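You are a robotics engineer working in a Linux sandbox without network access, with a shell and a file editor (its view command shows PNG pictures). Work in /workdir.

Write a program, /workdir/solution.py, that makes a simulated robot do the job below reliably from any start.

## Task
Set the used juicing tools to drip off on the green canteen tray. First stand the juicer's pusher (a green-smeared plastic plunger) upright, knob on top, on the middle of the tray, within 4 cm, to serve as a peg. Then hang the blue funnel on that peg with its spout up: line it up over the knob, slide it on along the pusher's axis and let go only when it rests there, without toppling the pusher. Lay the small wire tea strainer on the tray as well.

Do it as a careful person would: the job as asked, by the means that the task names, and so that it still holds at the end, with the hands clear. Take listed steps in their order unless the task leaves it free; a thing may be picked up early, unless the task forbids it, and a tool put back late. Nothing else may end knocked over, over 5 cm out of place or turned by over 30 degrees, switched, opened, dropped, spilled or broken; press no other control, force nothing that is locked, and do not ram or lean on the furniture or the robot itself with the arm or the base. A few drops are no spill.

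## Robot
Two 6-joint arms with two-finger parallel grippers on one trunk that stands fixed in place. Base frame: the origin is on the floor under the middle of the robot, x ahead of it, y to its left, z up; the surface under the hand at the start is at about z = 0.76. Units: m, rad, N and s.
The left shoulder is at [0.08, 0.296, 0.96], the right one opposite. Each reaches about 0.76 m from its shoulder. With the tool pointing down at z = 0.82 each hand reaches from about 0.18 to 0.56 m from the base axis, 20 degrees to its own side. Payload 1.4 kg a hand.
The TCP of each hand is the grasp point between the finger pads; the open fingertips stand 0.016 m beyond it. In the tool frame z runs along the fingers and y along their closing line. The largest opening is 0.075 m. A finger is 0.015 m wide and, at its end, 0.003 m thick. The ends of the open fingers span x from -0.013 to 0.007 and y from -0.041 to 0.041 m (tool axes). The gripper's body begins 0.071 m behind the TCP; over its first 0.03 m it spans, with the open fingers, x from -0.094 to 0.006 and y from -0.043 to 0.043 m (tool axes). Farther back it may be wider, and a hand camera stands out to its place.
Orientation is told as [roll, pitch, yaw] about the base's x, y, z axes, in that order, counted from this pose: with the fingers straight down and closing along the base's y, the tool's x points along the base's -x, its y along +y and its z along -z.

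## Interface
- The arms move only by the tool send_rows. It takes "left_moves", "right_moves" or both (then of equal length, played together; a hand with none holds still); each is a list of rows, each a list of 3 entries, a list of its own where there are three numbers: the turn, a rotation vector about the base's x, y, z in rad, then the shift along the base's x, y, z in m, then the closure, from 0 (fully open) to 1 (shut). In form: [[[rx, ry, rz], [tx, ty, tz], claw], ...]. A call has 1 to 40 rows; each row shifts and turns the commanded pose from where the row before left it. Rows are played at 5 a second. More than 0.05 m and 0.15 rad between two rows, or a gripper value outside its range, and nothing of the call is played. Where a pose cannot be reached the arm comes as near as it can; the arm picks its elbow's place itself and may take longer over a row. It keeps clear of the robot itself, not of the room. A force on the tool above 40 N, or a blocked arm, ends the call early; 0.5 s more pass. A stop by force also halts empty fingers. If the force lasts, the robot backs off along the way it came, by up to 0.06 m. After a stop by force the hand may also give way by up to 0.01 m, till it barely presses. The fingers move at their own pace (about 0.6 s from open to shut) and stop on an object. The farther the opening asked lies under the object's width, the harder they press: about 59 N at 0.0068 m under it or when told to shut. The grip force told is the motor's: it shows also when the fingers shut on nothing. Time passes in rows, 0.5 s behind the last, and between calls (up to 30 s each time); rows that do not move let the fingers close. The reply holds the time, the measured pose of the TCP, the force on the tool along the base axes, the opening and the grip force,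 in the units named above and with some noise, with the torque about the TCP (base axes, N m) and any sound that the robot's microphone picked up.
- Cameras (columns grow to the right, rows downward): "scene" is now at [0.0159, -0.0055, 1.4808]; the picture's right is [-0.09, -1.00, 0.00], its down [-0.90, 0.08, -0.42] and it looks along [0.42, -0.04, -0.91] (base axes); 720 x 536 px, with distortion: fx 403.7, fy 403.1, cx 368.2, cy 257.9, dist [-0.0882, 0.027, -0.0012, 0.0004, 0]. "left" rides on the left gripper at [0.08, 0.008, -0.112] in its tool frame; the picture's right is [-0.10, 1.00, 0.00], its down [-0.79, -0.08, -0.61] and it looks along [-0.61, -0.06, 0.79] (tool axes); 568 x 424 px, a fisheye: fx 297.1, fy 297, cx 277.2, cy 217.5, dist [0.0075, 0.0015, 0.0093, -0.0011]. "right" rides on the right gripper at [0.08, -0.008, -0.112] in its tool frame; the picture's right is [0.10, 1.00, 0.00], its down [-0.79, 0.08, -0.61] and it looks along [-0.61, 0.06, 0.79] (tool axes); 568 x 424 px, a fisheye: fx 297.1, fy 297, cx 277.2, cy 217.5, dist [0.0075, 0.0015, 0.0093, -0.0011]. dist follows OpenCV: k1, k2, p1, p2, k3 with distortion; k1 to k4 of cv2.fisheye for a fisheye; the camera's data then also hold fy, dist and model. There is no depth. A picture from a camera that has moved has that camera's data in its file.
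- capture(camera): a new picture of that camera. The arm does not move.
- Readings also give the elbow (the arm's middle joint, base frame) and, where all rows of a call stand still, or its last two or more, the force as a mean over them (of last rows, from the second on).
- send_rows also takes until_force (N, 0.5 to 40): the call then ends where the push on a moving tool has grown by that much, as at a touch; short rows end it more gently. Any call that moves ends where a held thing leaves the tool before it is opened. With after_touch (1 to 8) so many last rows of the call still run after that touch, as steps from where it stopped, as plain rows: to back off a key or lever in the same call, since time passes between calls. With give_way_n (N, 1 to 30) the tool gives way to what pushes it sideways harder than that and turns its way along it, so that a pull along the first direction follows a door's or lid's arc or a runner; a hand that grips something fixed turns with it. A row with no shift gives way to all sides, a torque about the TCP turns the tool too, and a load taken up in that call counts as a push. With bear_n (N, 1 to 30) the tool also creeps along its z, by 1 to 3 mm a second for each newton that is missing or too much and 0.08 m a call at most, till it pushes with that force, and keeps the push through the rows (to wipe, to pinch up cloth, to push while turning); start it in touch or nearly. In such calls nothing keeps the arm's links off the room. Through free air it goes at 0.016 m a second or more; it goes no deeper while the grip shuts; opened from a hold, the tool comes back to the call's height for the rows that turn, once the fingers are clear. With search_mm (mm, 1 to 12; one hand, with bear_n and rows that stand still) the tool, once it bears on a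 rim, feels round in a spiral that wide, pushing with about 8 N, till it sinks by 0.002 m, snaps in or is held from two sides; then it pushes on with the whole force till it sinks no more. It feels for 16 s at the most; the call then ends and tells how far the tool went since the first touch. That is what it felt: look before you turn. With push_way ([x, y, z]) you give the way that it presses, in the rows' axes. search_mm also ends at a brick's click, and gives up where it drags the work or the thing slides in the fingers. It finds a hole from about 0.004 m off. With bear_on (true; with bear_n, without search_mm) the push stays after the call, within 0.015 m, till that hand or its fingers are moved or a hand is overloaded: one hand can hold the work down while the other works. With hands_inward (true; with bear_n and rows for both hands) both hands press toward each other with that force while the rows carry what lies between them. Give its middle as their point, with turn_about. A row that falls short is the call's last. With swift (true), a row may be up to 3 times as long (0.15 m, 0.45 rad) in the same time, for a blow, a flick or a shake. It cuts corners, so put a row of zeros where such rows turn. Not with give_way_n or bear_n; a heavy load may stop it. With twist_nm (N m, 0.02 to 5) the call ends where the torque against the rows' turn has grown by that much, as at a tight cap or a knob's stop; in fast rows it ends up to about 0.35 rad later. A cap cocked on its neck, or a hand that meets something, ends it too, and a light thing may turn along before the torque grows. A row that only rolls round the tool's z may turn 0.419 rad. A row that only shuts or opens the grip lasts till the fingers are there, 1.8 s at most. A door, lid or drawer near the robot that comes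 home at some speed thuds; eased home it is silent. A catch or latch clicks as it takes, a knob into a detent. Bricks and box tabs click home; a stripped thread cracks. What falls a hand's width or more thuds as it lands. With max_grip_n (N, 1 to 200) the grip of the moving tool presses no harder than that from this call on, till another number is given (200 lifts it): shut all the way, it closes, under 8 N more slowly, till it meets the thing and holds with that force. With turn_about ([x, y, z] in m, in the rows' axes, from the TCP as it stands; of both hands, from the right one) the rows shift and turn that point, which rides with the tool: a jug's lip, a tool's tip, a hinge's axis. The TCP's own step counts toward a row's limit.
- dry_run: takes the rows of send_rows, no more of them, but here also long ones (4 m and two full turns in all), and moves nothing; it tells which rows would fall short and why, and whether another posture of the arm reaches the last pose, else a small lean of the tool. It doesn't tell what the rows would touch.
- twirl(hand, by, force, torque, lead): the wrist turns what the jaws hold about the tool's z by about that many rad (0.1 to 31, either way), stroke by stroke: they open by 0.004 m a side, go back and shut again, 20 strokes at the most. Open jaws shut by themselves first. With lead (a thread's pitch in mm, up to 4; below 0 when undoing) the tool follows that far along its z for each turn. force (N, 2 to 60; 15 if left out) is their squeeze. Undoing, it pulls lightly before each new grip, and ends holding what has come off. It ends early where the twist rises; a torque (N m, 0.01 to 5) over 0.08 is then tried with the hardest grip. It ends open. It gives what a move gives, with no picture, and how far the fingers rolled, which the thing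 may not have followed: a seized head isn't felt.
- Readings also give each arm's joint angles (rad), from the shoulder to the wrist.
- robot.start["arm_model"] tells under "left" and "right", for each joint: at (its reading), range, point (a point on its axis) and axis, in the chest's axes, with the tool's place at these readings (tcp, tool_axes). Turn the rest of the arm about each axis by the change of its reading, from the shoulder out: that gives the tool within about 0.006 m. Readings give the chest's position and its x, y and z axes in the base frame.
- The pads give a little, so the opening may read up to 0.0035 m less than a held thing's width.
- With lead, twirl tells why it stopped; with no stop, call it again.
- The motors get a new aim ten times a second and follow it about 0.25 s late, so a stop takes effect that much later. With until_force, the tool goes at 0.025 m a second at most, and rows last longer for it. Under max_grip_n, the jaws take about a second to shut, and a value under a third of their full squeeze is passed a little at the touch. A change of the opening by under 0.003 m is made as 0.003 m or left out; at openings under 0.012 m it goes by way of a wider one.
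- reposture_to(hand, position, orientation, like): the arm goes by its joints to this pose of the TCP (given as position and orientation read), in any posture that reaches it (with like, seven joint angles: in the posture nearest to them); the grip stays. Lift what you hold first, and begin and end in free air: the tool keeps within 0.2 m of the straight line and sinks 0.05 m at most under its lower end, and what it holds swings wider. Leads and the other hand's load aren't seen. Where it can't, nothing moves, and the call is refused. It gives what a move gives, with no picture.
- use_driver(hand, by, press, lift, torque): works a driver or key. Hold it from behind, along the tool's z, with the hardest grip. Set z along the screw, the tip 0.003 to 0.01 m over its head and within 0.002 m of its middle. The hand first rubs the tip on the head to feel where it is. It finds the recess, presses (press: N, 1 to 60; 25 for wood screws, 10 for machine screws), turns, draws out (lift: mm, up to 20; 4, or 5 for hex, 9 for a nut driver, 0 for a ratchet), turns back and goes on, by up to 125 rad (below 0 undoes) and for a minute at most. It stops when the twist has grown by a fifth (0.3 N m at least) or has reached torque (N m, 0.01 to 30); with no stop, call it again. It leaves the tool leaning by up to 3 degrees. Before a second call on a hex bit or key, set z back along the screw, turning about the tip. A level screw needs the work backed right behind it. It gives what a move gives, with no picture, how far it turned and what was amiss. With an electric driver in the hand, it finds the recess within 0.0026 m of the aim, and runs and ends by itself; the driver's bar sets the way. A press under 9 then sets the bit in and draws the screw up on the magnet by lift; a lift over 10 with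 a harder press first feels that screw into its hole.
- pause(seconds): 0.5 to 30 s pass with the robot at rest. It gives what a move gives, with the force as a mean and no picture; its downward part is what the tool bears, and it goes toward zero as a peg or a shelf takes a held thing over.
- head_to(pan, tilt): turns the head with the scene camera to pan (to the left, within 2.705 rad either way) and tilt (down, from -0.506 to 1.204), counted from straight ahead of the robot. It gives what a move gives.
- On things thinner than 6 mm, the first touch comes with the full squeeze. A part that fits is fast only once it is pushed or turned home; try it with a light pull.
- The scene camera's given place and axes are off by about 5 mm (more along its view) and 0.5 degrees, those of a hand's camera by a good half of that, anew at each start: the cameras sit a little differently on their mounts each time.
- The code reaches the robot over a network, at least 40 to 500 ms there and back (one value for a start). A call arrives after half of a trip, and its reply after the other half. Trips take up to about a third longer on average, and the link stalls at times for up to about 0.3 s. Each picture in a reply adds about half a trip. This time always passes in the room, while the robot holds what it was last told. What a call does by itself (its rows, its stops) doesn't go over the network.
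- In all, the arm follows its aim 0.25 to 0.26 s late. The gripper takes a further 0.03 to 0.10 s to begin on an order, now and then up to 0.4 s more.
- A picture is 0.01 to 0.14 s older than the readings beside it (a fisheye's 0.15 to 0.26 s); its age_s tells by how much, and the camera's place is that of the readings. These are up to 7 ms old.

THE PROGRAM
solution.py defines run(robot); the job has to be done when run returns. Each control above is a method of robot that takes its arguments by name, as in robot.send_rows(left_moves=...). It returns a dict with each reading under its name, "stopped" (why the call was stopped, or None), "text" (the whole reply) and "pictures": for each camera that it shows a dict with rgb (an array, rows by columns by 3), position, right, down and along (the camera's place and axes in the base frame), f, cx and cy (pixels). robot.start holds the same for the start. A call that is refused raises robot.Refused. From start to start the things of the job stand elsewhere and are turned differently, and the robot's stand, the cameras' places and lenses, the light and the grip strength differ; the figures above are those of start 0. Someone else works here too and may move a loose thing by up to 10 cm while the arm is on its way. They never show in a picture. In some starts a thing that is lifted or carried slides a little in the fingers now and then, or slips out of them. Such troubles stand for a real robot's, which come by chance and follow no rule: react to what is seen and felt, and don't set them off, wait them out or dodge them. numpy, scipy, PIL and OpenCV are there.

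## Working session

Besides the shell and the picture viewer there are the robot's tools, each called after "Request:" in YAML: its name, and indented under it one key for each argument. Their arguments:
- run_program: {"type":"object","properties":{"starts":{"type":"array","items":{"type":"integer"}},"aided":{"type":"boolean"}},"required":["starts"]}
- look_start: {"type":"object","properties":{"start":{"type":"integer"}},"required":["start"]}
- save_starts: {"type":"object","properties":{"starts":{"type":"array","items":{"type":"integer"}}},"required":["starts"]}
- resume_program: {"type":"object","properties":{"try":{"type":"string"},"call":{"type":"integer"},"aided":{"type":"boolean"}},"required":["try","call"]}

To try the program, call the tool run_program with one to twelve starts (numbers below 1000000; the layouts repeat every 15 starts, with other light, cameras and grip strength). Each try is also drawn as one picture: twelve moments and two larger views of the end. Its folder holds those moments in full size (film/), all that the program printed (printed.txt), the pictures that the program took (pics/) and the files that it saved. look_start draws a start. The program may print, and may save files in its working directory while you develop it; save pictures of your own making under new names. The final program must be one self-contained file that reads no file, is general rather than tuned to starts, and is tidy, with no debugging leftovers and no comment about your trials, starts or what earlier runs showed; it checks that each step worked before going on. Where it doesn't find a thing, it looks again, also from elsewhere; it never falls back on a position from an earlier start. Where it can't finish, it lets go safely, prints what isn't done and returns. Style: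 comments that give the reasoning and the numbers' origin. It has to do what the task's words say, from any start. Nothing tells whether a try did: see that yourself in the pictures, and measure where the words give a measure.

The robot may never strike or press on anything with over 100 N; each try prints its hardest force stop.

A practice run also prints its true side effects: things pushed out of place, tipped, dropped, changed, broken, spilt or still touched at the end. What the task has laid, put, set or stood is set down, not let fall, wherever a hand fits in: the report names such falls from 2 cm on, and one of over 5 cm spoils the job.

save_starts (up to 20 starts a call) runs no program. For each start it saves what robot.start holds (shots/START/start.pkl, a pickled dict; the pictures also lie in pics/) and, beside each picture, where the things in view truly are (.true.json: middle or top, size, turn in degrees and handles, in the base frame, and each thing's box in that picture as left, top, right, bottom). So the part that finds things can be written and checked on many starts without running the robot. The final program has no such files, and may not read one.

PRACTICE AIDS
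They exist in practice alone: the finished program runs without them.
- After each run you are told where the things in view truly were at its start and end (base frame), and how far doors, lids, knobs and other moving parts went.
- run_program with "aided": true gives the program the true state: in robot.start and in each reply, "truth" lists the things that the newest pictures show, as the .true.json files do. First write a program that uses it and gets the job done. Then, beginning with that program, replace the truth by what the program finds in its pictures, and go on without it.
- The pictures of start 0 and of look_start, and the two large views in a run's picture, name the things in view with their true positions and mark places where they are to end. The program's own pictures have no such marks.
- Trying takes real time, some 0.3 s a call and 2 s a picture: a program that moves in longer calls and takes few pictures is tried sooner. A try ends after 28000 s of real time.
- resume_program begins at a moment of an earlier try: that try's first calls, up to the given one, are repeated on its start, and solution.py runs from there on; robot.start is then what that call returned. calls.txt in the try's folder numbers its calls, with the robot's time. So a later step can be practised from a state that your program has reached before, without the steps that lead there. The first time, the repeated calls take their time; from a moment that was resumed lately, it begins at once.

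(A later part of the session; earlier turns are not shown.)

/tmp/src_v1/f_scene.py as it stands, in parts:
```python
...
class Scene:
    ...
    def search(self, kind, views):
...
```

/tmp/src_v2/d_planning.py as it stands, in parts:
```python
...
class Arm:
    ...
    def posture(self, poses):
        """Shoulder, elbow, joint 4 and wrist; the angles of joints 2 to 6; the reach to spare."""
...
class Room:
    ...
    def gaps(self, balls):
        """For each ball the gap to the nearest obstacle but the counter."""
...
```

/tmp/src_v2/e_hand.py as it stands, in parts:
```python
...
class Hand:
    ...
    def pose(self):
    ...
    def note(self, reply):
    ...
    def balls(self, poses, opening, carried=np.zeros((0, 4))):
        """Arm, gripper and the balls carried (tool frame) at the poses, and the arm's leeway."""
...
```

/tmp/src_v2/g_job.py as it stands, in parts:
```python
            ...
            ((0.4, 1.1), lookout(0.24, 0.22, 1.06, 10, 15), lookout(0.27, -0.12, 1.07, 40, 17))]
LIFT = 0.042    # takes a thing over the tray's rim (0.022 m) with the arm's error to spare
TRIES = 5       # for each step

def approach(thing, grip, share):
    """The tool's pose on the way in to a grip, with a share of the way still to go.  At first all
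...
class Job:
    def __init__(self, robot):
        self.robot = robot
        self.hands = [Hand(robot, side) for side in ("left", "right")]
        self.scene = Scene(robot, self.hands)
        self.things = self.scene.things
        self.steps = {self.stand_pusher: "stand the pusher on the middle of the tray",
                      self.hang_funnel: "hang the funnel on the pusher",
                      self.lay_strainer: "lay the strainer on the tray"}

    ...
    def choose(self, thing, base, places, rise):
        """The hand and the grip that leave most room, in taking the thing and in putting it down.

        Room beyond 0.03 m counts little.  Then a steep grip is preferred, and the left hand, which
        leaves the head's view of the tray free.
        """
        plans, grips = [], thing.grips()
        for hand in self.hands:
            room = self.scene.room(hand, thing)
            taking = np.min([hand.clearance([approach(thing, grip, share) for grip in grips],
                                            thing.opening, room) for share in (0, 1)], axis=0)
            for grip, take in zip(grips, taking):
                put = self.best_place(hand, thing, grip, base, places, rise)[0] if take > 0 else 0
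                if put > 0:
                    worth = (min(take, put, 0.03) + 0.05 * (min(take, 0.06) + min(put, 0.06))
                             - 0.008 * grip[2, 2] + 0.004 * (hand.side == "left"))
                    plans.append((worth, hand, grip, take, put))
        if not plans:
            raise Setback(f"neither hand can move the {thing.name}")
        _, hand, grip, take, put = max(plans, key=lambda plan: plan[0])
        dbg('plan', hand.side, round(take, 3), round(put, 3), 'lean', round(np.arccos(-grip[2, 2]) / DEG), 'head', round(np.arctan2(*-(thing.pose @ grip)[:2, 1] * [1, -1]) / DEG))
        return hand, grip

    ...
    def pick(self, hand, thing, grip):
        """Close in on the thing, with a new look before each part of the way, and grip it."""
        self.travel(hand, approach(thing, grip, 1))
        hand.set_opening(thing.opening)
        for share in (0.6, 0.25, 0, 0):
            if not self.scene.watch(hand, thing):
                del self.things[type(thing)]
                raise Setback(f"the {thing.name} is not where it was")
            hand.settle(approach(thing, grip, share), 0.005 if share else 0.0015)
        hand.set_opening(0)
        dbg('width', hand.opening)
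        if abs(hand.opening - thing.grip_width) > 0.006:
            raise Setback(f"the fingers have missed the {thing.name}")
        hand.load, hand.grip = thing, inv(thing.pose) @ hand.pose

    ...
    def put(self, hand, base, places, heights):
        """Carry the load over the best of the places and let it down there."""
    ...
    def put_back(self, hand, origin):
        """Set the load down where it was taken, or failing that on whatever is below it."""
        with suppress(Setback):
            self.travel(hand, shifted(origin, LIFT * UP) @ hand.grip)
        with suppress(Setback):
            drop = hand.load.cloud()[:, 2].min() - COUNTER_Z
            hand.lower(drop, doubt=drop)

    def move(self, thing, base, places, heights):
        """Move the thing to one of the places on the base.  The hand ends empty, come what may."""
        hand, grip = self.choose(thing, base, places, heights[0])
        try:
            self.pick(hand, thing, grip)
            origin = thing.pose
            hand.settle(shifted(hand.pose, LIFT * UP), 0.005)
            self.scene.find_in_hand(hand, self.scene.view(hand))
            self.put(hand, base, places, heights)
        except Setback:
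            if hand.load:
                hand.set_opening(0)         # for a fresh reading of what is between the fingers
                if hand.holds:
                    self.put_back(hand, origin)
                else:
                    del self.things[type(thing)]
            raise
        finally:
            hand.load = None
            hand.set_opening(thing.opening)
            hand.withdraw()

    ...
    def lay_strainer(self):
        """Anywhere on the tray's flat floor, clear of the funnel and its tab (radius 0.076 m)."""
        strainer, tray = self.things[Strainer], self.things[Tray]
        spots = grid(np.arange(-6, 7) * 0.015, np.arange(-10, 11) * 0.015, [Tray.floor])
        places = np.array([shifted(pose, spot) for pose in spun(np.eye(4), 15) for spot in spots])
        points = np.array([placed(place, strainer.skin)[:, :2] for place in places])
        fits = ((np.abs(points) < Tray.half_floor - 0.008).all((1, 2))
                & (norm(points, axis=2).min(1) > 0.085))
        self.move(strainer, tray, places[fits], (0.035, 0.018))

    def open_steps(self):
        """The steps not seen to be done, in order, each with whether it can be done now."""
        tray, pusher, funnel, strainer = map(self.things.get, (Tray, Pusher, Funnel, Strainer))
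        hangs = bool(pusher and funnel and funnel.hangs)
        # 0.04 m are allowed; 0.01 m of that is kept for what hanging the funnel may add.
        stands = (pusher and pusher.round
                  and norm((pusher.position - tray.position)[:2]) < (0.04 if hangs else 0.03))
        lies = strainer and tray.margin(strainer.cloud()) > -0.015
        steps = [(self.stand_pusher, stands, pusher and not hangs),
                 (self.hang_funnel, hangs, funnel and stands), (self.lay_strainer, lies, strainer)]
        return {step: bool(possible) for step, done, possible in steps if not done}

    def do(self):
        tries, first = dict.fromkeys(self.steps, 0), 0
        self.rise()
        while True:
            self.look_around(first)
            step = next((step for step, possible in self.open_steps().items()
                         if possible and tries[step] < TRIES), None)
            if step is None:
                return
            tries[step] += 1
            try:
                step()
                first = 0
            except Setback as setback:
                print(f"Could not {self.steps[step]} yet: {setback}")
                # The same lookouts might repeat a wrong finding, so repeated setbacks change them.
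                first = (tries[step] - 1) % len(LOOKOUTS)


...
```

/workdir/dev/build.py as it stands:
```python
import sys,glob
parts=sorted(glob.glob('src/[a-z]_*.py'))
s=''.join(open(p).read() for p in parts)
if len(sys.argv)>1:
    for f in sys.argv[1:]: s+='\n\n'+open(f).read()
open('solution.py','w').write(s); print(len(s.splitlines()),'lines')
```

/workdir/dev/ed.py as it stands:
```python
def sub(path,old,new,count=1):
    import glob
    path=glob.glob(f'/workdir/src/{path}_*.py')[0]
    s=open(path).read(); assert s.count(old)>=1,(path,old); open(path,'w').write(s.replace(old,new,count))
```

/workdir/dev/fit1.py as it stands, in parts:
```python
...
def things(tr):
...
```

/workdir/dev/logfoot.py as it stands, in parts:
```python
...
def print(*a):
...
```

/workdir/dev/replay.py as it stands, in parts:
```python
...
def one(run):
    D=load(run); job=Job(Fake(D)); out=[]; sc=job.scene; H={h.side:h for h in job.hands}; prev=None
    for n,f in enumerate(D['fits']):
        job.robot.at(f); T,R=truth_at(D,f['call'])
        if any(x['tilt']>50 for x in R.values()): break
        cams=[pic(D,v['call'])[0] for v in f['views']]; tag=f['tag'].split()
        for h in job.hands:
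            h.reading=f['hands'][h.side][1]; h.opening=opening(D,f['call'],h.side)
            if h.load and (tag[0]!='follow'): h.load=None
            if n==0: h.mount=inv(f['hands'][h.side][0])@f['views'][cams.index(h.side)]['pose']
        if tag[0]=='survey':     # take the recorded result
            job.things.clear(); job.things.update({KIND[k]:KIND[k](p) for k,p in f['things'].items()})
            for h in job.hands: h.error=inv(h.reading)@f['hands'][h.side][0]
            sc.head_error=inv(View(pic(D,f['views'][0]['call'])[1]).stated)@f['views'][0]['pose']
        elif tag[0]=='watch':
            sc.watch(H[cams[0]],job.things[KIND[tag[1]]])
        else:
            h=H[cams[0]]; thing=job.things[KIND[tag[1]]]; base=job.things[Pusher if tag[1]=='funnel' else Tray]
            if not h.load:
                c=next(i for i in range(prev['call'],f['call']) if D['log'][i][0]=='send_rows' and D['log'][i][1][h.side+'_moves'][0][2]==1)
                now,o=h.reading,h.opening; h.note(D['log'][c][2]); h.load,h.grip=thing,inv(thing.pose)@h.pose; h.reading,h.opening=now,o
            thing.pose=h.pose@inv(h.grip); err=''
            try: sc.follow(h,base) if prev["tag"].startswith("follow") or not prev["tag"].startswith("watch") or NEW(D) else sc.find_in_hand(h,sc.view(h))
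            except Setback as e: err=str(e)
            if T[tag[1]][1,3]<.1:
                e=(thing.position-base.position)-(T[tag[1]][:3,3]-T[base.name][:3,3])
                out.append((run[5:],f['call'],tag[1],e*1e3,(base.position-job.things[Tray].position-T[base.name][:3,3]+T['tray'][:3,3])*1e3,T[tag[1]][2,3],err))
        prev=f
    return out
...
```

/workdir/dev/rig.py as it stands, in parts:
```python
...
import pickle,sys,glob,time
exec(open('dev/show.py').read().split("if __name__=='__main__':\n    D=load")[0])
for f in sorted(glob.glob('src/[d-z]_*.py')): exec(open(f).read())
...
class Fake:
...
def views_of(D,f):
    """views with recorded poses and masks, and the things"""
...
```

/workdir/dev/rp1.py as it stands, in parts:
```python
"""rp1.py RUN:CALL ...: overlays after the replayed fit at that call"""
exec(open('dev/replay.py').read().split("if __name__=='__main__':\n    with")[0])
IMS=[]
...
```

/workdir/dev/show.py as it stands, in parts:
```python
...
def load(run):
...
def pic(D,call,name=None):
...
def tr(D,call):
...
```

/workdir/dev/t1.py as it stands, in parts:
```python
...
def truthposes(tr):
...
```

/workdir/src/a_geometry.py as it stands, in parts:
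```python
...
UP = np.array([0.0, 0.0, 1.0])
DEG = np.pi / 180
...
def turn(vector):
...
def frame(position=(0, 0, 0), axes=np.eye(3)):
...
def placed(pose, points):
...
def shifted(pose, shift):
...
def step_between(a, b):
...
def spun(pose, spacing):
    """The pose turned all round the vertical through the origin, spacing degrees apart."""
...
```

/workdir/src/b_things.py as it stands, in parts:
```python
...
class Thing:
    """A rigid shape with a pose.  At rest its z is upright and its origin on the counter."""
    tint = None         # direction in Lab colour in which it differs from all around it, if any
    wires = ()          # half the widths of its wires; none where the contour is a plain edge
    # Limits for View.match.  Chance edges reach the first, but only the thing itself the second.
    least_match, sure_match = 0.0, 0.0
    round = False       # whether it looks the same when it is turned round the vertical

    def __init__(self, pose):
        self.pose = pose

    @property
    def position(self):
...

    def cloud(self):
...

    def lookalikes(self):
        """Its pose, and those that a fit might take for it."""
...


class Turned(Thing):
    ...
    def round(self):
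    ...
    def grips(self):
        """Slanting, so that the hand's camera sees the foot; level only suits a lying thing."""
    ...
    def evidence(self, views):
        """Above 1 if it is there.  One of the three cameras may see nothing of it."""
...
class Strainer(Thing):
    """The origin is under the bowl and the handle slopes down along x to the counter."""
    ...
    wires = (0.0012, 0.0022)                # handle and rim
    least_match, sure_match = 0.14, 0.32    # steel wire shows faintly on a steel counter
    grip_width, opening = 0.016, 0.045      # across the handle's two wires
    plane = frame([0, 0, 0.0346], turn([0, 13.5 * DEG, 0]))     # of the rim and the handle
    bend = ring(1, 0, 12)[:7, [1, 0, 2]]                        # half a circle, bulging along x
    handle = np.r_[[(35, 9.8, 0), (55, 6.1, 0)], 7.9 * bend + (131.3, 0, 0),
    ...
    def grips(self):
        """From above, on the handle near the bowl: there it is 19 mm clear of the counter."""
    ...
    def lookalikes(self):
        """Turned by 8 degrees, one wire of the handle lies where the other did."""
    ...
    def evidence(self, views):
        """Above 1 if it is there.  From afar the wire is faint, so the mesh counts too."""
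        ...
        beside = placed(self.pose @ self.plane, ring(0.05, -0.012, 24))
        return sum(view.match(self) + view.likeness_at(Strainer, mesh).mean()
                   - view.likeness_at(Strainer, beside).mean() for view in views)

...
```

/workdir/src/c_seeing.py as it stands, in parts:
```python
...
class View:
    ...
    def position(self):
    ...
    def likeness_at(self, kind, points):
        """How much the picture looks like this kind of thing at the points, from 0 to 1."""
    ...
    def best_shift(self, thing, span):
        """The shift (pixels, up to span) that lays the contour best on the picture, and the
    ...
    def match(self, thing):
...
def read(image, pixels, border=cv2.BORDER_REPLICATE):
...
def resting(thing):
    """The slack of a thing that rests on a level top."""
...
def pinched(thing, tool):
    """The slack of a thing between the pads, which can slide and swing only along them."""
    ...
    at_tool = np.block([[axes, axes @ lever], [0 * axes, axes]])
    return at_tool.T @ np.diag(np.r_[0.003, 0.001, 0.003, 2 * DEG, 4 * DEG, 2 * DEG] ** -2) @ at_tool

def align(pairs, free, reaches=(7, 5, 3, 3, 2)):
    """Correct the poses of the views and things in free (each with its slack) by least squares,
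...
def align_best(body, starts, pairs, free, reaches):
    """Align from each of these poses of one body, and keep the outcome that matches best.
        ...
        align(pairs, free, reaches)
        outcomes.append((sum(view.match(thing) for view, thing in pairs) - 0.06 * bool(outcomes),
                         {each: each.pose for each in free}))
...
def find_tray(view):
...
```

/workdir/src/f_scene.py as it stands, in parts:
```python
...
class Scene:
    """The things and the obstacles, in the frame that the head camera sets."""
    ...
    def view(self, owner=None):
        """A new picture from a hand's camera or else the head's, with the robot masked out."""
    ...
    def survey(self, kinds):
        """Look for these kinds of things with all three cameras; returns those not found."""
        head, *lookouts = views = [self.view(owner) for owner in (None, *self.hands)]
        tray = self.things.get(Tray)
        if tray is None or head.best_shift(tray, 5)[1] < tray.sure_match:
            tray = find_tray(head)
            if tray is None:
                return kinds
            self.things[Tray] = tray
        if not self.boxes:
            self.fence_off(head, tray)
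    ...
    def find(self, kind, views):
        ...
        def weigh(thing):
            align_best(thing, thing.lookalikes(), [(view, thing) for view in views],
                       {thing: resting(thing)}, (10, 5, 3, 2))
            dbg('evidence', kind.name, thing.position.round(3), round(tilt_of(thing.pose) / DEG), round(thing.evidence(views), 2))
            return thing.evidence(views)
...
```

```bash
cd /workdir; cat > /tmp/t11.py <<'E'
exec(open('dev/rig.py').read())
Fake.Refused=Exception
for run in ['runs/007_start18','runs/007_start23','runs/008_start27','runs/008_start28']:
    D=load(run); f=D['fits'][0]; job,V=views_of(D,f); job.things.clear()
    for h in job.hands: h.error=np.eye(4)
    job.scene.survey([Funnel,Pusher,Strainer]); T=truthposes(D['log'][f['call']][2]['truth'])
    s=job.things[Strainer]=Strainer(T['strainer'])
    job.things[Pusher].pose=frame([*job.things[Tray].position[:2],.764]); job.things[Funnel].pose=frame([*job.things[Tray].position[:2],.764+.0875])
    print(run)
    for hand in job.hands:
      room=job.scene.room(hand,s)
      for g,lean in zip(s.grips()[::2],range(-10,31,10)):
        P=[approach(s,g,k) for k in(0,1)]; b,lee=hand.balls(P,s.opening); gp=room.gaps(b); i=np.unravel_index(gp.argmin(),gp.shape)
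        _,ang,sp=hand.arm.posture(np.array(P))
        print('  ',hand.side,lean,'gap',gp.min().round(3),i[1],b[i].round(2),'lee',lee.round(3),'free',(hand.arm.half_ranges-abs(ang-hand.arm.centres)).min(0).round(2),'spare',sp.round(3),'cnt',(6*((b[...,2]-b[...,3]).min()-.76)).round(3))
E
python3 /tmp/t11.py
```

```text
runs/007_start18
   left -10 gap 0.021 29 [0.36 0.31 0.94 0.03] lee [0.05  0.053] free [1.69 0.74 0.75 1.36 0.51] spare [0.254 0.229] cnt 0.039
   left 0 gap 0.023 29 [0.36 0.28 0.87 0.03] lee [0.04 0.04] free [1.68 0.75 0.72 1.54 0.41] spare [0.251 0.224] cnt 0.04
   left 10 gap 0.025 29 [0.36 0.27 0.89 0.03] lee [0.03  0.027] free [1.7  0.78 0.65 1.36 0.26] spare [0.244 0.214] cnt 0.044
   left 20 gap 0.031 29 [0.36 0.25 0.89 0.03] lee [0.019 0.012] free [1.68 0.84 0.55 1.2  0.12] spare [0.232 0.199] cnt 0.047
   left 30 gap 0.038 12 [0.32 0.08 0.84 0.03] lee [ 0.006 -0.003] free [ 1.61  0.91  0.43  1.05 -0.04] spare [0.216 0.179] cnt 0.048
   right -10 gap 0.021 29 [0.36 0.31 0.94 0.03] lee [-0.085 -0.096] free [ 0.57  0.21 -0.15  1.47  1.69] spare [-0.126 -0.145] cnt 0.039
   right 0 gap 0.023 29 [0.36 0.28 0.87 0.03] lee [-0.062 -0.07 ] free [ 0.59  0.21 -0.02  1.54  1.67] spare [-0.089 -0.101] cnt 0.04
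   right 10 gap 0.025 29 [0.36 0.27 0.89 0.03] lee [-0.039 -0.042] free [0.61 0.21 0.11 1.47 1.65] spare [-0.05  -0.056] cnt 0.044
   right 20 gap 0.031 29 [0.36 0.25 0.89 0.03] lee [-0.015 -0.014] free [0.61 0.21 0.26 1.39 1.64] spare [-0.011 -0.009] cnt 0.047
   right 30 gap 0.038 12 [0.32 0.08 0.84 0.03] lee [0.009 0.014] free [0.92 0.86 0.8  1.31 1.64] spare [0.027 0.037] cnt 0.048
runs/007_start23
   left -10 gap 0.014 29 [0.28 0.27 0.86 0.03] lee [0.021 0.025] free [1.37 0.39 0.79 1.36 0.24] spare [0.336 0.303] cnt 0.039
   left 0 gap 0.014 29 [0.28 0.25 0.87 0.03] lee [0.007 0.007] free [1.4  0.45 0.72 1.54 0.11] spare [0.321 0.286] cnt 0.04
   left 10 gap 0.014 29 [0.28 0.23 0.89 0.03] lee [-0.007 -0.011] free [ 1.49  0.53  0.61  1.38 -0.06] spare [0.302 0.263] cnt 0.044
   left 20 gap 0.015 29 [0.28 0.21 0.89 0.03] lee [-0.021 -0.027] free [ 1.61  0.63  0.48  1.25 -0.22] spare [0.278 0.237] cnt 0.047
   left 30 gap 0.023 29 [0.28 0.19 0.9  0.03] lee [-0.035 -0.042] free [ 1.71  0.75  0.33  1.15 -0.38] spare [0.252 0.208] cnt 0.048
   right -10 gap -0.032 10 [0.26 0.28 1.09 0.04] lee [-0.05  -0.062] free [ 0.58  0.21 -0.17  1.48  1.73] spare [-0.062 -0.083] cnt 0.039
   right 0 gap 0.006 10 [0.26 0.23 1.1  0.04] lee [-0.028 -0.036] free [ 0.61  0.21 -0.05  1.54  1.71] spare [-0.025 -0.039] cnt 0.04
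   right 10 gap 0.014 29 [0.28 0.23 0.89 0.03] lee [-0.005 -0.009] free [0.85 0.54 0.26 1.47 1.69] spare [0.014 0.007] cnt 0.044
   right 20 gap 0.015 29 [0.28 0.21 0.89 0.03] lee [0.019 0.019] free [1.08 1.13 0.69 1.4  1.68] spare [0.054 0.054] cnt 0.047
   right 30 gap 0.023 29 [0.28 0.19 0.9  0.03] lee [0.042 0.047] free [1.21 1.42 1.02 1.32 1.68] spare [0.093 0.1  ] cnt 0.048
runs/008_start27
   left -10 gap 0.011 31 [0.37 0.25 0.87 0.03] lee [0.034 0.037] free [1.67 0.77 0.76 1.36 0.4 ] spare [0.246 0.222] cnt 0.039
   left 0 gap 0.01 31 [0.37 0.24 0.87 0.03] lee [0.025 0.025] free [1.69 0.81 0.71 1.54 0.31] spare [0.239 0.213] cnt 0.04
   left 10 gap 0.009 31 [0.38 0.21 0.95 0.03] lee [0.015 0.012] free [1.67 0.86 0.62 1.37 0.17] spare [0.228 0.199] cnt 0.044
   left 20 gap 0.009 30 [0.38 0.21 0.96 0.03] lee [ 0.004 -0.002] free [1.62 0.93 0.51 1.21 0.04] spare [0.213 0.18 ] cnt 0.047
   left 30 gap 0.009 30 [0.38 0.21 0.88 0.03] lee [-0.008 -0.017] free [ 1.55  1.02  0.36  1.07 -0.11] spare [0.194 0.158] cnt 0.048
   right -10 gap 0.011 31 [0.37 0.25 0.87 0.03] lee [-0.085 -0.096] free [ 0.57  0.21 -0.14  1.45  1.56] spare [-0.134 -0.152] cnt 0.039
   right 0 gap 0.01 31 [0.37 0.24 0.87 0.03] lee [-0.064 -0.071] free [ 0.59  0.21 -0.02  1.54  1.53] spare [-0.099 -0.111] cnt 0.04
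   right 10 gap 0.009 31 [0.38 0.21 0.95 0.03] lee [-0.042 -0.046] free [0.61 0.21 0.11 1.44 1.51] spare [-0.063 -0.069] cnt 0.044
   right 20 gap 0.009 30 [0.38 0.21 0.96 0.03] lee [-0.021 -0.02 ] free [0.61 0.21 0.24 1.34 1.49] spare [-0.027 -0.026] cnt 0.047
   right 30 gap 0.009 30 [0.38 0.21 0.88 0.03] lee [0.001 0.005] free [0.77 0.56 0.63 1.24 1.49] spare [0.008 0.016] cnt 0.048
runs/008_start28
   left -10 gap 0.014 29 [0.32 0.32 0.86 0.03] lee [0.051 0.055] free [1.57 0.58 0.77 1.36 0.5 ] spare [0.29  0.261] cnt 0.039
   left 0 gap 0.014 29 [0.32 0.3  0.87 0.03] lee [0.039 0.039] free [1.55 0.6  0.73 1.54 0.38] spare [0.286 0.255] cnt 0.04
   left 10 gap 0.014 29 [0.32 0.28 0.89 0.03] lee [0.026 0.022] free [1.58 0.64 0.66 1.37 0.22] spare [0.277 0.244] cnt 0.044
   left 20 gap 0.015 29 [0.32 0.26 0.89 0.03] lee [0.012 0.005] free [1.65 0.7  0.56 1.21 0.06] spare [0.263 0.227] cnt 0.047
   left 30 gap 0.023 29 [0.32 0.24 0.9  0.03] lee [-0.003 -0.013] free [ 1.7   0.78  0.43  1.07 -0.11] spare [0.245 0.205] cnt 0.048
   right -10 gap -0.006 10 [0.31 0.33 1.08 0.04] lee [-0.089 -0.1  ] free [ 0.57  0.21 -0.15  1.47  1.69] spare [-0.126 -0.145] cnt 0.039
   right 0 gap -0.003 10 [0.3  0.29 1.09 0.04] lee [-0.067 -0.074] free [ 0.59  0.21 -0.02  1.54  1.66] spare [-0.089 -0.102] cnt 0.04
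   right 10 gap 0.012 10 [0.3  0.24 1.1  0.04] lee [-0.045 -0.047] free [0.61 0.21 0.11 1.46 1.64] spare [-0.051 -0.056] cnt 0.044
   right 20 gap 0.015 29 [0.32 0.26 0.89 0.03] lee [-0.022 -0.02 ] free [0.61 0.21 0.25 1.39 1.63] spare [-0.012 -0.01 ] cnt 0.047
   right 30 gap 0.023 29 [0.32 0.24 0.9  0.03] lee [0.001 0.007] free [0.91 0.84 0.79 1.3  1.63] spare [0.026 0.035] cnt 0.048
```

```bash
cd /workdir; cat > dev/t12.py <<'E'
"""in-hand outcomes for the strainer, each picture fitted from the grip at the pick"""
exec(open('dev/rig.py').read())
from multiprocessing import Pool
cv2.setNumThreads(1); Fake.Refused=Exception
def one(run):
    D=load(run); out=[]; job=Job(Fake(D)); H={h.side:h for h in job.hands}; f0=D['fits'][0]; cams=[pic(D,v['call'])[0] for v in f0['views']]
    for h in job.hands: h.mount=inv(f0['hands'][h.side][0])@f0['views'][cams.index(h.side)]['pose']
    for f in D['fits']:
        if f['tag']!='watch strainer': continue
        side=pic(D,f['call'])[0]; h=H[side]; c=f['call']+1
        while c<len(D['log']) and D['log'][c][0]=='send_rows' and D['log'][c][1][side+'_moves'][0][2]<1: c+=1
        if c>=len(D['log']) or D['log'][c][0]!='send_rows': continue
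        h.error=inv(f['hands'][side][1])@f['hands'][side][0]; h.note(D['log'][c][2]); s=Strainer(f['things']['strainer']); grip=inv(s.pose)@h.pose
        over='bowl' if grip[0,0]<0 else 'handle'; n=0
        for i in range(c,len(D['log'])):
            name,kw,r=D['log'][i]
            if name=='send_rows' and side+'_moves' in kw:
                if kw[side+'_moves'][0][2]<1: break
                h.note(r); T=tr(D,i)
            if name=='capture' and kw['camera']==side and n<3 and h.opening>.01:
                n+=1; job.robot.calls={side:i}; v=job.scene.view(h); res=[]
                for sw in sorted(range(-48,49,8),key=abs):
                    s.pose=h.pose@frame(axes=turn([0,sw*DEG,0]))@inv(grip); align([(v,s)],{s:pinched(s,h.pose)},(24,12,6,4,3,2))
                    d=step_between(inv(grip),inv(h.pose)@s.pose)[4]/DEG*np.sign(grip[0,0]); m=v.match(s)
                    res.append((d,m,s.evidence([v])-m,norm(placed(inv(h.pose)@s.pose,grip[:3,3]))*1e3))
                b=max(res,key=lambda r:r[1]); e=max(res,key=lambda r:r[1]+r[2]); F=lambda r:f'{r[0]:4.0f}° {r[1]:.2f}{r[2]:+.2f} {r[3]:2.0f}mm'
                out.append(f"{run[5:]:12} {i} {over:6} true {T.get('strainer',{}).get('tilt')} | first {F(res[0])} | match {F(b)} | +mesh {F(e)}")
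    return out
if __name__=='__main__':
    with Pool(2) as p: print('\n'.join(sum(p.map(one,sorted(sum([glob.glob('runs/'+g) for g in sys.argv[1].split(',')],[]))),[])))
E
time python3 dev/t12.py '008*,006_start1,007_start21,007_start26,007_start25'
```

```text
006_start1   129 bowl   true 24 | first    2° 0.47+0.47  3mm | match   25° 0.71+0.61  6mm | +mesh   23° 0.69+0.63  8mm
006_start1   133 bowl   true 24 | first   21° 0.89+0.78 10mm | match   21° 0.89+0.78 10mm | +mesh   24° 0.89+0.79  7mm
006_start1   138 bowl   true 4 | first   15° 0.62+0.71  8mm | match   23° 0.85+0.70  8mm | +mesh   23° 0.85+0.70  8mm
007_start21  147 handle true 1 | first   -2° 0.83+0.06  4mm | match   -2° 0.83+0.06  4mm | +mesh   17° 0.74+0.20  9mm
007_start21  151 handle true 2 | first    2° 0.87+0.09  3mm | match  -11° 0.89+0.07  9mm | +mesh    9° 0.86+0.19  4mm
007_start21  156 handle true 4 | first    1° 0.88+0.09  3mm | match   -2° 0.88+0.09  4mm | +mesh    9° 0.86+0.20  4mm
007_start21  272 handle true 3 | first   -2° 0.79+0.02  3mm | match  -12° 0.80+0.03  9mm | +mesh   31° 0.71+0.27  2mm
007_start21  276 handle true 1 | first    2° 0.88+0.14  3mm | match  -10° 0.89+0.06 10mm | +mesh    8° 0.87+0.20  4mm
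007_start21  281 handle true 3 | first    1° 0.87+0.13  3mm | match  -10° 0.89+0.06 10mm | +mesh    9° 0.85+0.19  4mm
007_start25  148 handle true 1 | first    1° 0.84+0.29  3mm | match    1° 0.84+0.29  3mm | +mesh    1° 0.84+0.29  3mm
007_start25  152 handle true 6 | first    3° 0.92+0.32  2mm | match    3° 0.92+0.32  2mm | +mesh    3° 0.92+0.32  2mm
007_start25  156 handle true 5 | first    3° 0.91+0.32  2mm | match    3° 0.91+0.32  2mm | +mesh    3° 0.91+0.32  2mm
007_start26  159 handle true 2 | first   -2° 0.80+0.08  2mm | match  -11° 0.84-0.04  9mm | +mesh    8° 0.81+0.12  4mm
007_start26  163 handle true 5 | first   -2° 0.88+0.09  2mm | match  -11° 0.91-0.02  9mm | +mesh    8° 0.87+0.14  4mm
007_start26  169 handle true 8 | first   -4° 0.91+0.09  4mm | match  -11° 0.91-0.02  9mm | +mesh   15° 0.81+0.21  9mm
007_start26  301 handle true 3 | first   -2° 0.84+0.08  4mm | match   -7° 0.85+0.04  6mm | +mesh    7° 0.83+0.17  5mm
007_start26  305 handle true 4 | first    1° 0.88+0.09  3mm | match    0° 0.89+0.08  3mm | +mesh    9° 0.86+0.18  5mm
007_start26  310 handle true 8 | first   -3° 0.89+0.09  4mm | match  -11° 0.90+0.06  8mm | +mesh    8° 0.85+0.18  5mm
008_start27  131 handle true 0 | first    0° 0.75+0.14  1mm | match    0° 0.75+0.14  1mm | +mesh    0° 0.75+0.14  1mm
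008_start27  133 handle true 5 | first    1° 0.81+0.11  1mm | match    1° 0.81+0.11  1mm | +mesh    1° 0.81+0.11  1mm
008_start27  137 handle true 1 | first    1° 0.83+0.17  1mm | match    1° 0.83+0.17  1mm | +mesh    1° 0.83+0.17  1mm
008_start28  146 handle true 1 | first   -1° 0.78+0.21  3mm | match   -2° 0.79+0.19  3mm | +mesh   -1° 0.78+0.21  3mm
008_start28  174 handle true 22 | first   -4° 0.62+0.03  7mm | match   23° 0.71+0.10  9mm | +mesh   23° 0.71+0.10  9mm
008_start28  176 handle true 20 | first    2° 0.73+0.07  7mm | match   23° 0.79+0.15 10mm | +mesh   23° 0.79+0.15 10mm
008_start28  181 handle true 22 | first    1° 0.66+0.05  7mm | match   22° 0.79+0.21 10mm | +mesh   22° 0.79+0.21 10mm
008_start29  175 bowl   true 7 | first    0° 0.59+0.47  6mm | match    0° 0.59+0.47  6mm | +mesh    0° 0.59+0.47  6mm
008_start29  177 bowl   true 9 | first    0° 0.79+0.63  6mm | match    0° 0.79+0.63  6mm | +mesh    0° 0.79+0.63  6mm
008_start29  181 bowl   true 4 | first    0° 0.80+0.57  6mm | match    0° 0.80+0.57  6mm | +mesh    0° 0.80+0.57  6mm
008_start30  140 bowl   true 0 | first    0° 0.70+0.53  2mm | match    0° 0.70+0.53  2mm | +mesh    0° 0.70+0.53  2mm
008_start30  142 bowl   true 3 | first   -1° 0.84+0.65  3mm | match   -1° 0.84+0.65  3mm | +mesh   -1° 0.84+0.65  3mm
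008_start30  148 bowl   true 2 | first   -1° 0.87+0.62  3mm | match   -1° 0.87+0.62  3mm | +mesh   -1° 0.87+0.62  3mm
008_start31  124 bowl   true 0 | first    1° 0.69+0.54  1mm | match    2° 0.70+0.54  2mm | +mesh    2° 0.70+0.54  2mm
008_start31  126 bowl   true 1 | first   -1° 0.87+0.65  4mm | match   -1° 0.87+0.65  4mm | +mesh   -1° 0.87+0.65  4mm
008_start31  131 bowl   true 8 | first   -0° 0.87+0.67  5mm | match   -0° 0.87+0.67  5mm | +mesh   -0° 0.87+0.67  5mm
008_start32  159 bowl   true 2 | first    1° 0.68+0.49  2mm | match    1° 0.68+0.49  2mm | +mesh    1° 0.68+0.49  2mm
008_start32  161 bowl   true 5 | first    2° 0.86+0.51  4mm | match    2° 0.86+0.51  4mm | +mesh    2° 0.86+0.51  4mm
008_start32  166 bowl   true 3 | first    2° 0.85+0.56  4mm | match    2° 0.85+0.56  4mm | +mesh    2° 0.85+0.56  4mm
008_start33  136 handle true 1 | first    2° 0.81+0.31  3mm | match    2° 0.81+0.31  3mm | +mesh    2° 0.81+0.31  3mm
008_start33  138 handle true 3 | first    2° 0.90+0.32  3mm | match    2° 0.90+0.32  3mm | +mesh   -1° 0.89+0.34  3mm
008_start33  142 handle true 2 | first    2° 0.89+0.31  3mm | match    2° 0.89+0.31  3mm | +mesh    2° 0.89+0.31  3mm
008_start34  150 bowl   true 1 | first   -0° 0.57+0.43  1mm | match   -4° 0.65+0.39  2mm | +mesh   -4° 0.65+0.39  2mm
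008_start34  152 bowl   true 9 | first   -0° 0.74+0.51  1mm | match   -4° 0.78+0.58  1mm | +mesh   -4° 0.78+0.58  1mm
008_start34  157 bowl   true 2 | first   -0° 0.77+0.43  1mm | match   -3° 0.81+0.49  0mm | +mesh   -3° 0.81+0.49  0mm
008_start35  138 handle true 2 | first   -1° 0.79+0.05  1mm | match    3° 0.80+0.06  2mm | +mesh   15° 0.69+0.23  9mm
008_start35  140 handle true 7 | first   -2° 0.91+0.08  2mm | match   -7° 0.91+0.06  5mm | +mesh    7° 0.88+0.21  5mm
008_start35  145 handle true 10 | first   -2° 0.89+0.07  3mm | match  -11° 0.89+0.06  8mm | +mesh    7° 0.87+0.21  5mm
008_start36  138 bowl   true 1 | first    0° 0.68+0.56  3mm | match   -3° 0.68+0.53  3mm | +mesh    0° 0.68+0.56  3mm
008_start36  140 bowl   true 3 | first    0° 0.75+0.63  1mm | match   -2° 0.80+0.51  3mm | +mesh    0° 0.75+0.63  1mm
008_start36  144 bowl   true 6 | first    0° 0.76+0.67  1mm | match   -3° 0.79+0.56  2mm | +mesh    0° 0.76+0.67  1mm
008_start37  158 handle true 2 | first   -0° 0.79+0.22  3mm | match   -0° 0.79+0.22  3mm | +mesh   -0° 0.79+0.22  3mm
008_start37  160 handle true 33 | first   14° 0.62+0.03  4mm | match   32° 0.83+0.18  8mm | +mesh   32° 0.83+0.18  8mm
008_start37  166 handle true 15 | first    3° 0.60+0.01  6mm | match   27° 0.70+0.16  6mm | +mesh   33° 0.67+0.22  9mm
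008_start38  138 handle true 0 | first    1° 0.83+0.19  2mm | match    1° 0.83+0.19  2mm | +mesh   -0° 0.83+0.20  2mm
008_start38  140 handle true 7 | first    2° 0.88+0.22  2mm | match    1° 0.88+0.22  2mm | +mesh    1° 0.88+0.23  2mm
008_start38  144 handle true 7 | first    2° 0.88+0.23  2mm | match    2° 0.88+0.23  2mm | +mesh    9° 0.80+0.33  2mm
real	0m24.372s
user	0m45.159s
sys	0m0.354s
```

```bash
cd /workdir; python3 - <<'E'
exec(open('/workdir/dev/ed.py').read())
sub('c','- 0.06 * bool(outcomes)','- 0.04 * bool(outcomes)')
sub('c','np.r_[0.003, 0.001, 0.003, 2 * DEG, 4 * DEG, 2 * DEG]','np.r_[0.004, 0.001, 0.004, 2 * DEG, 4 * DEG, 2 * DEG]')
sub('f','''        tray = self.things.get(Tray)
        if tray is None or head.best_shift(tray, 5)[1] < tray.sure_match:
            tray = find_tray(head)
            if tray is None:
                return kinds
            self.things[Tray] = tray
''','''        trays = [tray for tray in (find_tray(head), self.things.get(Tray)) if tray]
        if not trays:
            return kinds
        tray = self.things[Tray] = max(trays, key=head.match)
''')
sub('b','''    round = False       # whether''','''    lift = 0.042        # takes it over the tray's rim (0.022 m) with the arm's error to spare
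    round = False       # whether''')
sub('b','''    grip_width, opening = 0.016, 0.045      # across the handle's two wires
''','''    grip_width, opening = 0.016, 0.045      # across the handle's two wires
    lift = 0.07                             # if it swings in the fingers, the bowl drops 0.04 m
''')
sub('g','''LIFT = 0.042    # takes a thing over the tray's rim (0.022 m) with the arm's error to spare
''','')
sub('g','shifted(origin, LIFT * UP)','shifted(origin, hand.load.lift * UP)')
sub('g','shifted(hand.pose, LIFT * UP)','shifted(hand.pose, thing.lift * UP)')
sub('g','> 0.085))','> 0.095))')
sub('g','places[fits], (0.035, 0.018))','places[fits], (0.065, 0.035, 0.018))')
sub('g','''        Room beyond 0.03 m counts little.  Then a steep grip is preferred, and the left hand, which
        leaves the head's view of the tray free.
''','''        Room beyond 0.03 m counts little.  Then a steep grip is preferred, one with the thing's
        middle on the camera's side, and the left hand, which leaves the head's view free.
''')
sub('g','''                             - 0.008 * grip[2, 2] + 0.004 * (hand.side == "left"))''','''                             - 0.008 * grip[2, 2] + 0.004 * (hand.side == "left")
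                             + 0.008 * (placed(inv(grip), thing.middle)[0] > 0))''')
sub('g','''        self.things = self.scene.things
''','''        self.things = self.scene.things
        self.fallen = set()     # kinds that have slipped out and have not been set down since
''')
sub('g','''            self.put(hand, base, places, heights)
        except''','''            self.put(hand, base, places, heights)
            self.fallen.discard(type(thing))
        except''')
sub('g','''                    del self.things[type(thing)]
            raise
''','''                    del self.things[type(thing)]
                    self.fallen.add(type(thing))
            raise
''')
s=open('src/g_job.py').read()
a=s.index('        steps = [(self.stand_pusher, stands'); b=s.index('    def do(self)')
s=s[:a]+'''        steps = [(self.stand_pusher, Pusher, stands, pusher and not hangs),
                 (self.hang_funnel, Funnel, hangs, funnel and stands),
                 (self.lay_strainer, Strainer, lies, strainer)]
        # What has only fallen into its place is taken up again and set down properly.
        return {step: bool(possible) for step, kind, there, possible in steps
                if not there or kind in self.fallen}

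'''+s[b:]
open('src/g_job.py','w').write(s)
E
cat > dev/t13.py <<'E'
"""watch matches for the strainer, replayed from the recorded survey"""
exec(open('dev/replay.py').read().split("if __name__=='__main__':\n    with")[0])
OUT=[]
def dbg(*a):
    if a[0]=='match': OUT.append(round(float(a[1]),2))
_w=Scene.watch
def w(s,h,t):
    r=_w(s,h,t); OUT[-1]=f'{t.name[0]}{OUT[-1]}'; return r
Scene.watch=w; Scene.follow=lambda *a:0; Scene.find_in_hand=lambda *a:0; 
def two(run):
    OUT.clear()
    try: one(run)
    except Exception as e: OUT.append(repr(e))
    return run[5:]+' '+' '.join(OUT)
if __name__=='__main__':
    with Pool(2) as p: print('\n'.join(p.map(two,sorted(glob.glob('runs/'+sys.argv[1])))))
E
python3 dev/t13.py '008*'; python3 dev/t9.py '008*'
```

```text
008_start27 p0.74 p0.73 p0.78 p0.77 f0.78 f0.76 f0.71 f0.68 s0.58 s0.62 s0.6 s0.54
008_start28 p0.72 p0.68 p0.68 p0.7 f0.77 f0.78 f0.7 f0.68 s0.64 s0.68 s0.64 s0.65 s0.61 s0.65 s0.67 s0.66
008_start29 p0.66 p0.63 p0.63 p0.66 f0.74 f0.74 f0.62 f0.56 s0.48 s0.43 s0.41 s0.48 s0.54 s0.63
008_start30 p0.7 p0.71 p0.71 p0.68 f0.73 f0.73 f0.63 f0.56 s0.52 s0.52 s0.52 s0.66 s0.61
008_start31 p0.7 p0.68 p0.68 p0.71 f0.77 f0.77 f0.63 f0.56 s0.6 s0.67 s0.63 s0.61
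008_start32 p0.74 p0.74 p0.72 p0.75 f0.74 f0.73 f0.65 f0.63 s0.28 s0.73 s0.58 s0.67 s0.65 s0.66 s0.59
008_start33 p0.74 p0.74 p0.77 p0.79 f0.77 f0.76 f0.66 f0.64 s0.61 s0.63 s0.63 s0.66
008_start34 p0.7 p0.7 p0.7 p0.7 f0.72 f0.75 f0.62 f0.57 s0.59 s0.59 s0.57 s0.59
008_start35 p0.69 p0.67 p0.68 p0.71 f0.75 f0.74 f0.7 f0.69 s0.24 s0.5 s0.7 s0.75 s0.73
008_start36 p0.69 p0.74 p0.76 p0.74 f0.71 f0.72 f0.63 f0.57 s0.58 s0.53 s0.65 s0.62
008_start37 p0.76 p0.71 p0.74 p0.75 f0.77 f0.74 f0.7 f0.65 s0.65 s0.71 s0.73 s0.73 s0.68 s0.69 s0.75 s0.74
008_start38 p0.73 p0.71 p0.72 p0.72 f0.71 f0.72 f0.67 f0.63 s0.71 s0.67 s0.77 s0.71
008_start27 8 f 1.50/0.77  p 1.36/0.77  s 1.54/0.77  ang -1
008_start27 58 f 1.50/0.76  p 1.27/0.80  s 1.47/0.85  ang -1
008_start27 110 f 1.54/0.71  p 0.92/0.00! s 1.52/0.99  ang -1
008_start27 162 f 1.55/0.91  p 0.91/0.00! s 1.31/1.02  ang 0
008_start28 8 f 1.49/0.60  p 1.38/0.87  s 1.56/0.73  ang -0
008_start28 63 f 1.44/0.64  p 1.27/0.69  s 1.60/0.69  ang 0
008_start28 125 f 1.47/0.81  p 0.94/0.00! s 1.43/0.76  ang -0
008_start28 156 f 1.49/0.79  p 0.94/0.00! s 1.62/1.01  ang -1
008_start28 245 f 1.47/0.84  p 0.93/0.00! s 1.22/0.67  ang 106
008_start28 253 f 1.44/0.86  p 0.96/0.00! s 1.40/0.94  ang 111
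008_start29 8 f 1.43/0.84  p 1.26/0.91  s 0.00/0.89!
008_start29 14 f 1.41/0.87  p 1.28/0.75  s 1.27/0.98  ang 1
008_start29 71 f 1.42/0.70  p 1.33/0.91  s 0.00/0.96!
008_start29 132 f 1.53/0.71  p 0.94/0.00! s 0.00/0.98!
008_start29 145 f 1.56/0.71  p 0.94/0.00! s 0.00/1.03! ang 173
008_start29 151 f 1.43/0.80  p 0.96/0.00! s 1.71/1.35  ang 0
008_start29 208 f 1.54/0.74  p 0.91/0.00! s 1.99/0.86  ang -1
008_start30 8 f 1.43/0.82  p 1.45/0.97  s 1.69/0.75  ang 1
008_start30 56 f 1.41/0.83  p 1.30/0.76  s 1.24/0.79  ang -111
008_start30 116 f 1.52/0.66  p 1.07/0.00  s 1.39/0.69  ang -73
008_start30 127 f 1.51/0.64  p 1.07/0.00  s 1.64/0.72  ang 0
008_start30 173 f 1.50/0.66  p 1.02/0.00  s 2.31/0.58  ang -0
008_start31 8 f 1.44/0.75  p 1.28/0.70  s 1.82/0.83  ang 1
008_start31 55 f 1.44/0.73  p 1.30/0.82  s 1.74/1.10  ang 1
008_start31 109 f 1.49/0.85  p 0.94/0.00! s 1.62/1.12  ang 1
008_start31 154 f 1.53/0.86  p 0.98/0.00! s 2.13/1.13  ang -0
008_start32 8 f 1.41/0.73  p 1.38/0.76  s 1.44/1.07  ang -1
008_start32 62 f 1.40/0.47  p 1.24/0.70  s 1.37/1.08  ang -1
008_start32 117 f 1.64/0.86  p 0.90/0.00! s 1.53/0.57  ang -1
008_start32 128 f 1.54/0.87  p 0.91/0.00! s 1.37/1.00  ang -1
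008_start32 142 f 1.54/0.85  p 0.87/0.00! s 1.50/0.85  ang 0
008_start32 191 f 1.53/0.86  p 0.87/0.00! s 1.20/1.05  ang -1
008_start33 8 f 1.43/0.60  p 1.28/0.86  s 1.75/0.85  ang -0
008_start33 59 f 1.44/0.62  p 1.26/0.80  s 1.77/0.43  ang 0
008_start33 119 f 1.58/0.86  p 1.05/0.00  s 1.78/1.06  ang -0
008_start33 211 f 1.58/0.87  p 1.00/0.00  s 1.44/1.02  ang -1
008_start34 8 f 1.38/0.76  p 1.38/0.76  s 1.63/0.74  ang 0
008_start34 71 f 1.37/0.77  p 1.20/0.59  s 1.67/0.85  ang 0
008_start34 136 f 1.49/0.86  p 0.82/0.00! s 1.64/0.86  ang 0
008_start34 191 f 1.38/0.66  p 0.91/0.00! s 1.86/0.50  ang -1
008_start35 8 f 1.45/0.67  p 1.31/0.66  s 1.53/0.71  ang -1
008_start35 59 f 1.43/0.64  p 1.32/0.80  s 1.30/0.82  ang -0
008_start35 113 f 1.50/0.80  p 0.97/0.00! s 1.43/0.72  ang -0
008_start35 124 f 1.66/0.81  p 0.98/0.00! s 1.45/0.84  ang -0
008_start35 171 f 1.67/0.82  p 0.99/0.00! s 1.73/0.75  ang -0
008_start36 8 f 1.51/0.70  p 1.32/0.80  s 1.38/0.63  ang 0
008_start36 56 f 1.48/0.68  p 1.28/0.70  s 1.27/0.76  ang 1
008_start36 120 f 1.67/0.96  p 1.02/0.00  s 1.33/0.57  ang 0
008_start36 168 f 1.52/0.97  p 0.79/0.00! s 1.92/0.87  ang -0
008_start37 8 f 1.47/0.70  p 1.23/0.98  s 1.31/0.87  ang 0
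008_start37 60 f 1.48/0.74  p 1.30/0.98  s 1.41/0.94  ang 0
008_start37 115 f 1.50/0.70  p 0.81/0.00! s 1.43/0.35  ang 0
008_start37 143 f 1.48/0.72  p 0.82/0.00! s 1.36/0.61  ang 1
008_start37 193 f 1.51/0.69  p 0.80/0.00! s 1.87/0.65  ang 1
008_start38 8 f 1.35/0.74  p 1.35/0.89  s 1.46/0.95  ang -0
008_start38 66 f 1.36/0.72  p 1.27/0.79  s 1.59/0.94  ang 0
008_start38 123 f 1.45/0.71  p 0.87/0.00! s 1.38/0.79  ang 0
008_start38 170 f 1.45/0.72  p 0.86/0.00! s 2.02/0.84  ang 1
```

```bash
cd /workdir; python3 - <<'E'
exec(open('/workdir/dev/ed.py').read())
sub('b','least_match, sure_match = 0.14, 0.32','least_match, sure_match = 0.14, 0.35')
sub('b','''        return sum(view.match(self) + view.likeness_at(Strainer, mesh).mean()
                   - view.likeness_at(Strainer, beside).mean() for view in views)''','''        return sum(view.match(self) + view.likeness_at(Strainer, mesh).mean()
                   - view.likeness_at(Strainer, beside).mean() for view in views) / 1.15''')
sub('f','''            align_best(thing, thing.lookalikes(), [(view, thing) for view in views],
                       {thing: resting(thing)}, (10, 5, 3, 2))
''','''            pairs = [(view, thing) for view in views]
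            align(pairs, {thing: resting(thing)}, (10, 5, 3, 2))
            if kind is Strainer:        # the rim fits whichever way the faint handle points
                thing.pose = max(thing.pose @ np.array(spun(np.eye(4), 3)),
                                 key=lambda pose: sum(view.match(kind(pose)) for view in views))
                align(pairs, {thing: resting(thing)}, (5, 3, 2))
''')
E
time python3 dev/t9.py '00[678]*' > /tmp/t9.txt; wc -l /tmp/t9.txt; python3 - <<'E'
import re
for l in open('/tmp/t9.txt'):
    m=re.search(r's ([\d.]+)/([\d.-]+)',l); a=re.search(r'ang (-?\d+)',l)
    if float(m[1])<1.08 or float(m[2])>.97 or (a and abs(int(a[1]))>3): print(l,end='')
E
```

```text
Still running in the background as job /tmp/bash_jobs.1000/a5f1dbfd08d4 (pid 4120).
```

```bash
cat /tmp/bash_jobs.1000/a5f1dbfd08d4/std*; nproc
```

```text
real	17m15.086s
user	31m21.080s
sys	0m4.211s
175 /tmp/t9.txt
006_start1 61 f 1.48/0.73  p 1.26/0.70  s 1.46/0.99  ang 0
006_start12 52 f 1.53/0.75  p 1.27/0.79  s 1.42/0.99  ang -0
006_start13 164 f 1.55/0.81  p 0.95/0.00! s 1.04/0.91  ang -2
006_start6 61 f 1.44/0.69  p 1.29/0.59  s 1.03/0.53  ang 0
007_start17 62 f 1.54/0.75  p 1.41/0.77  s 1.41/1.03  ang -1
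007_start18 67 f 1.37/0.63  p 1.26/0.82  s 1.36/0.98  ang -0
007_start19 201 f 1.46/0.90  p 0.88/0.00! s 0.98/0.92!
007_start20 273 f 0.00/1.13! p 1.30/0.75  s 1.03/0.52  ang -1
007_start22 271 f 0.00/0.48! p 0.00/0.67! s 1.72/1.21  ang -0
007_start22 334 f 0.00/0.65! p 0.00/0.57! s 1.61/0.98  ang -1
007_start22 342 f 0.00/0.27! p 0.00/0.66! s 1.94/1.33  ang -1
007_start23 8 f 1.36/0.81  p 1.40/0.88  s 1.05/0.80  ang -0
007_start23 14 f 1.42/0.90  p 1.35/0.83  s 1.36/1.07  ang 0
007_start24 63 f 1.42/0.83  p 1.20/0.95  s 1.23/1.05  ang 1
007_start24 133 f 1.41/0.70  p 1.21/0.72  s 1.63/1.02  ang 1
007_start24 198 f 0.00/0.84! p 0.00/0.54! s 1.27/0.98  ang 1
007_start26 128 f 1.55/0.84  p 0.94/0.00! s 0.95/0.78!
007_start26 134 f 1.47/0.91  p 0.99/0.00! s 0.97/0.66!
007_start26 276 f 1.50/0.82  p 0.87/0.00! s 0.93/0.87!
008_start28 245 f 1.47/0.84  p 0.93/0.00! s 1.05/0.68  ang -7
008_start28 253 f 1.44/0.86  p 0.96/0.00! s 1.23/0.82  ang 110
008_start29 8 f 1.43/0.84  p 1.26/0.91  s 0.00/0.79!
008_start29 71 f 1.42/0.70  p 1.33/0.91  s 0.00/0.85!
008_start29 132 f 1.53/0.71  p 0.94/0.00! s 0.00/0.88!
008_start29 145 f 1.56/0.71  p 0.94/0.00! s 0.00/0.90!
008_start29 151 f 1.43/0.80  p 0.96/0.00! s 1.49/1.12  ang 0
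008_start31 154 f 1.53/0.86  p 0.98/0.00! s 1.86/1.01  ang -0
008_start32 117 f 1.64/0.86  p 0.90/0.00! s 1.33/1.03  ang -1
008_start32 191 f 1.53/0.86  p 0.87/0.00! s 1.06/0.91  ang -1
2
```

```bash
cd /workdir; python3 dev/build.py dev/logfoot.py; python3 -c "import ast;ast.parse(open('solution.py').read())"
```

```text
1373 lines
```

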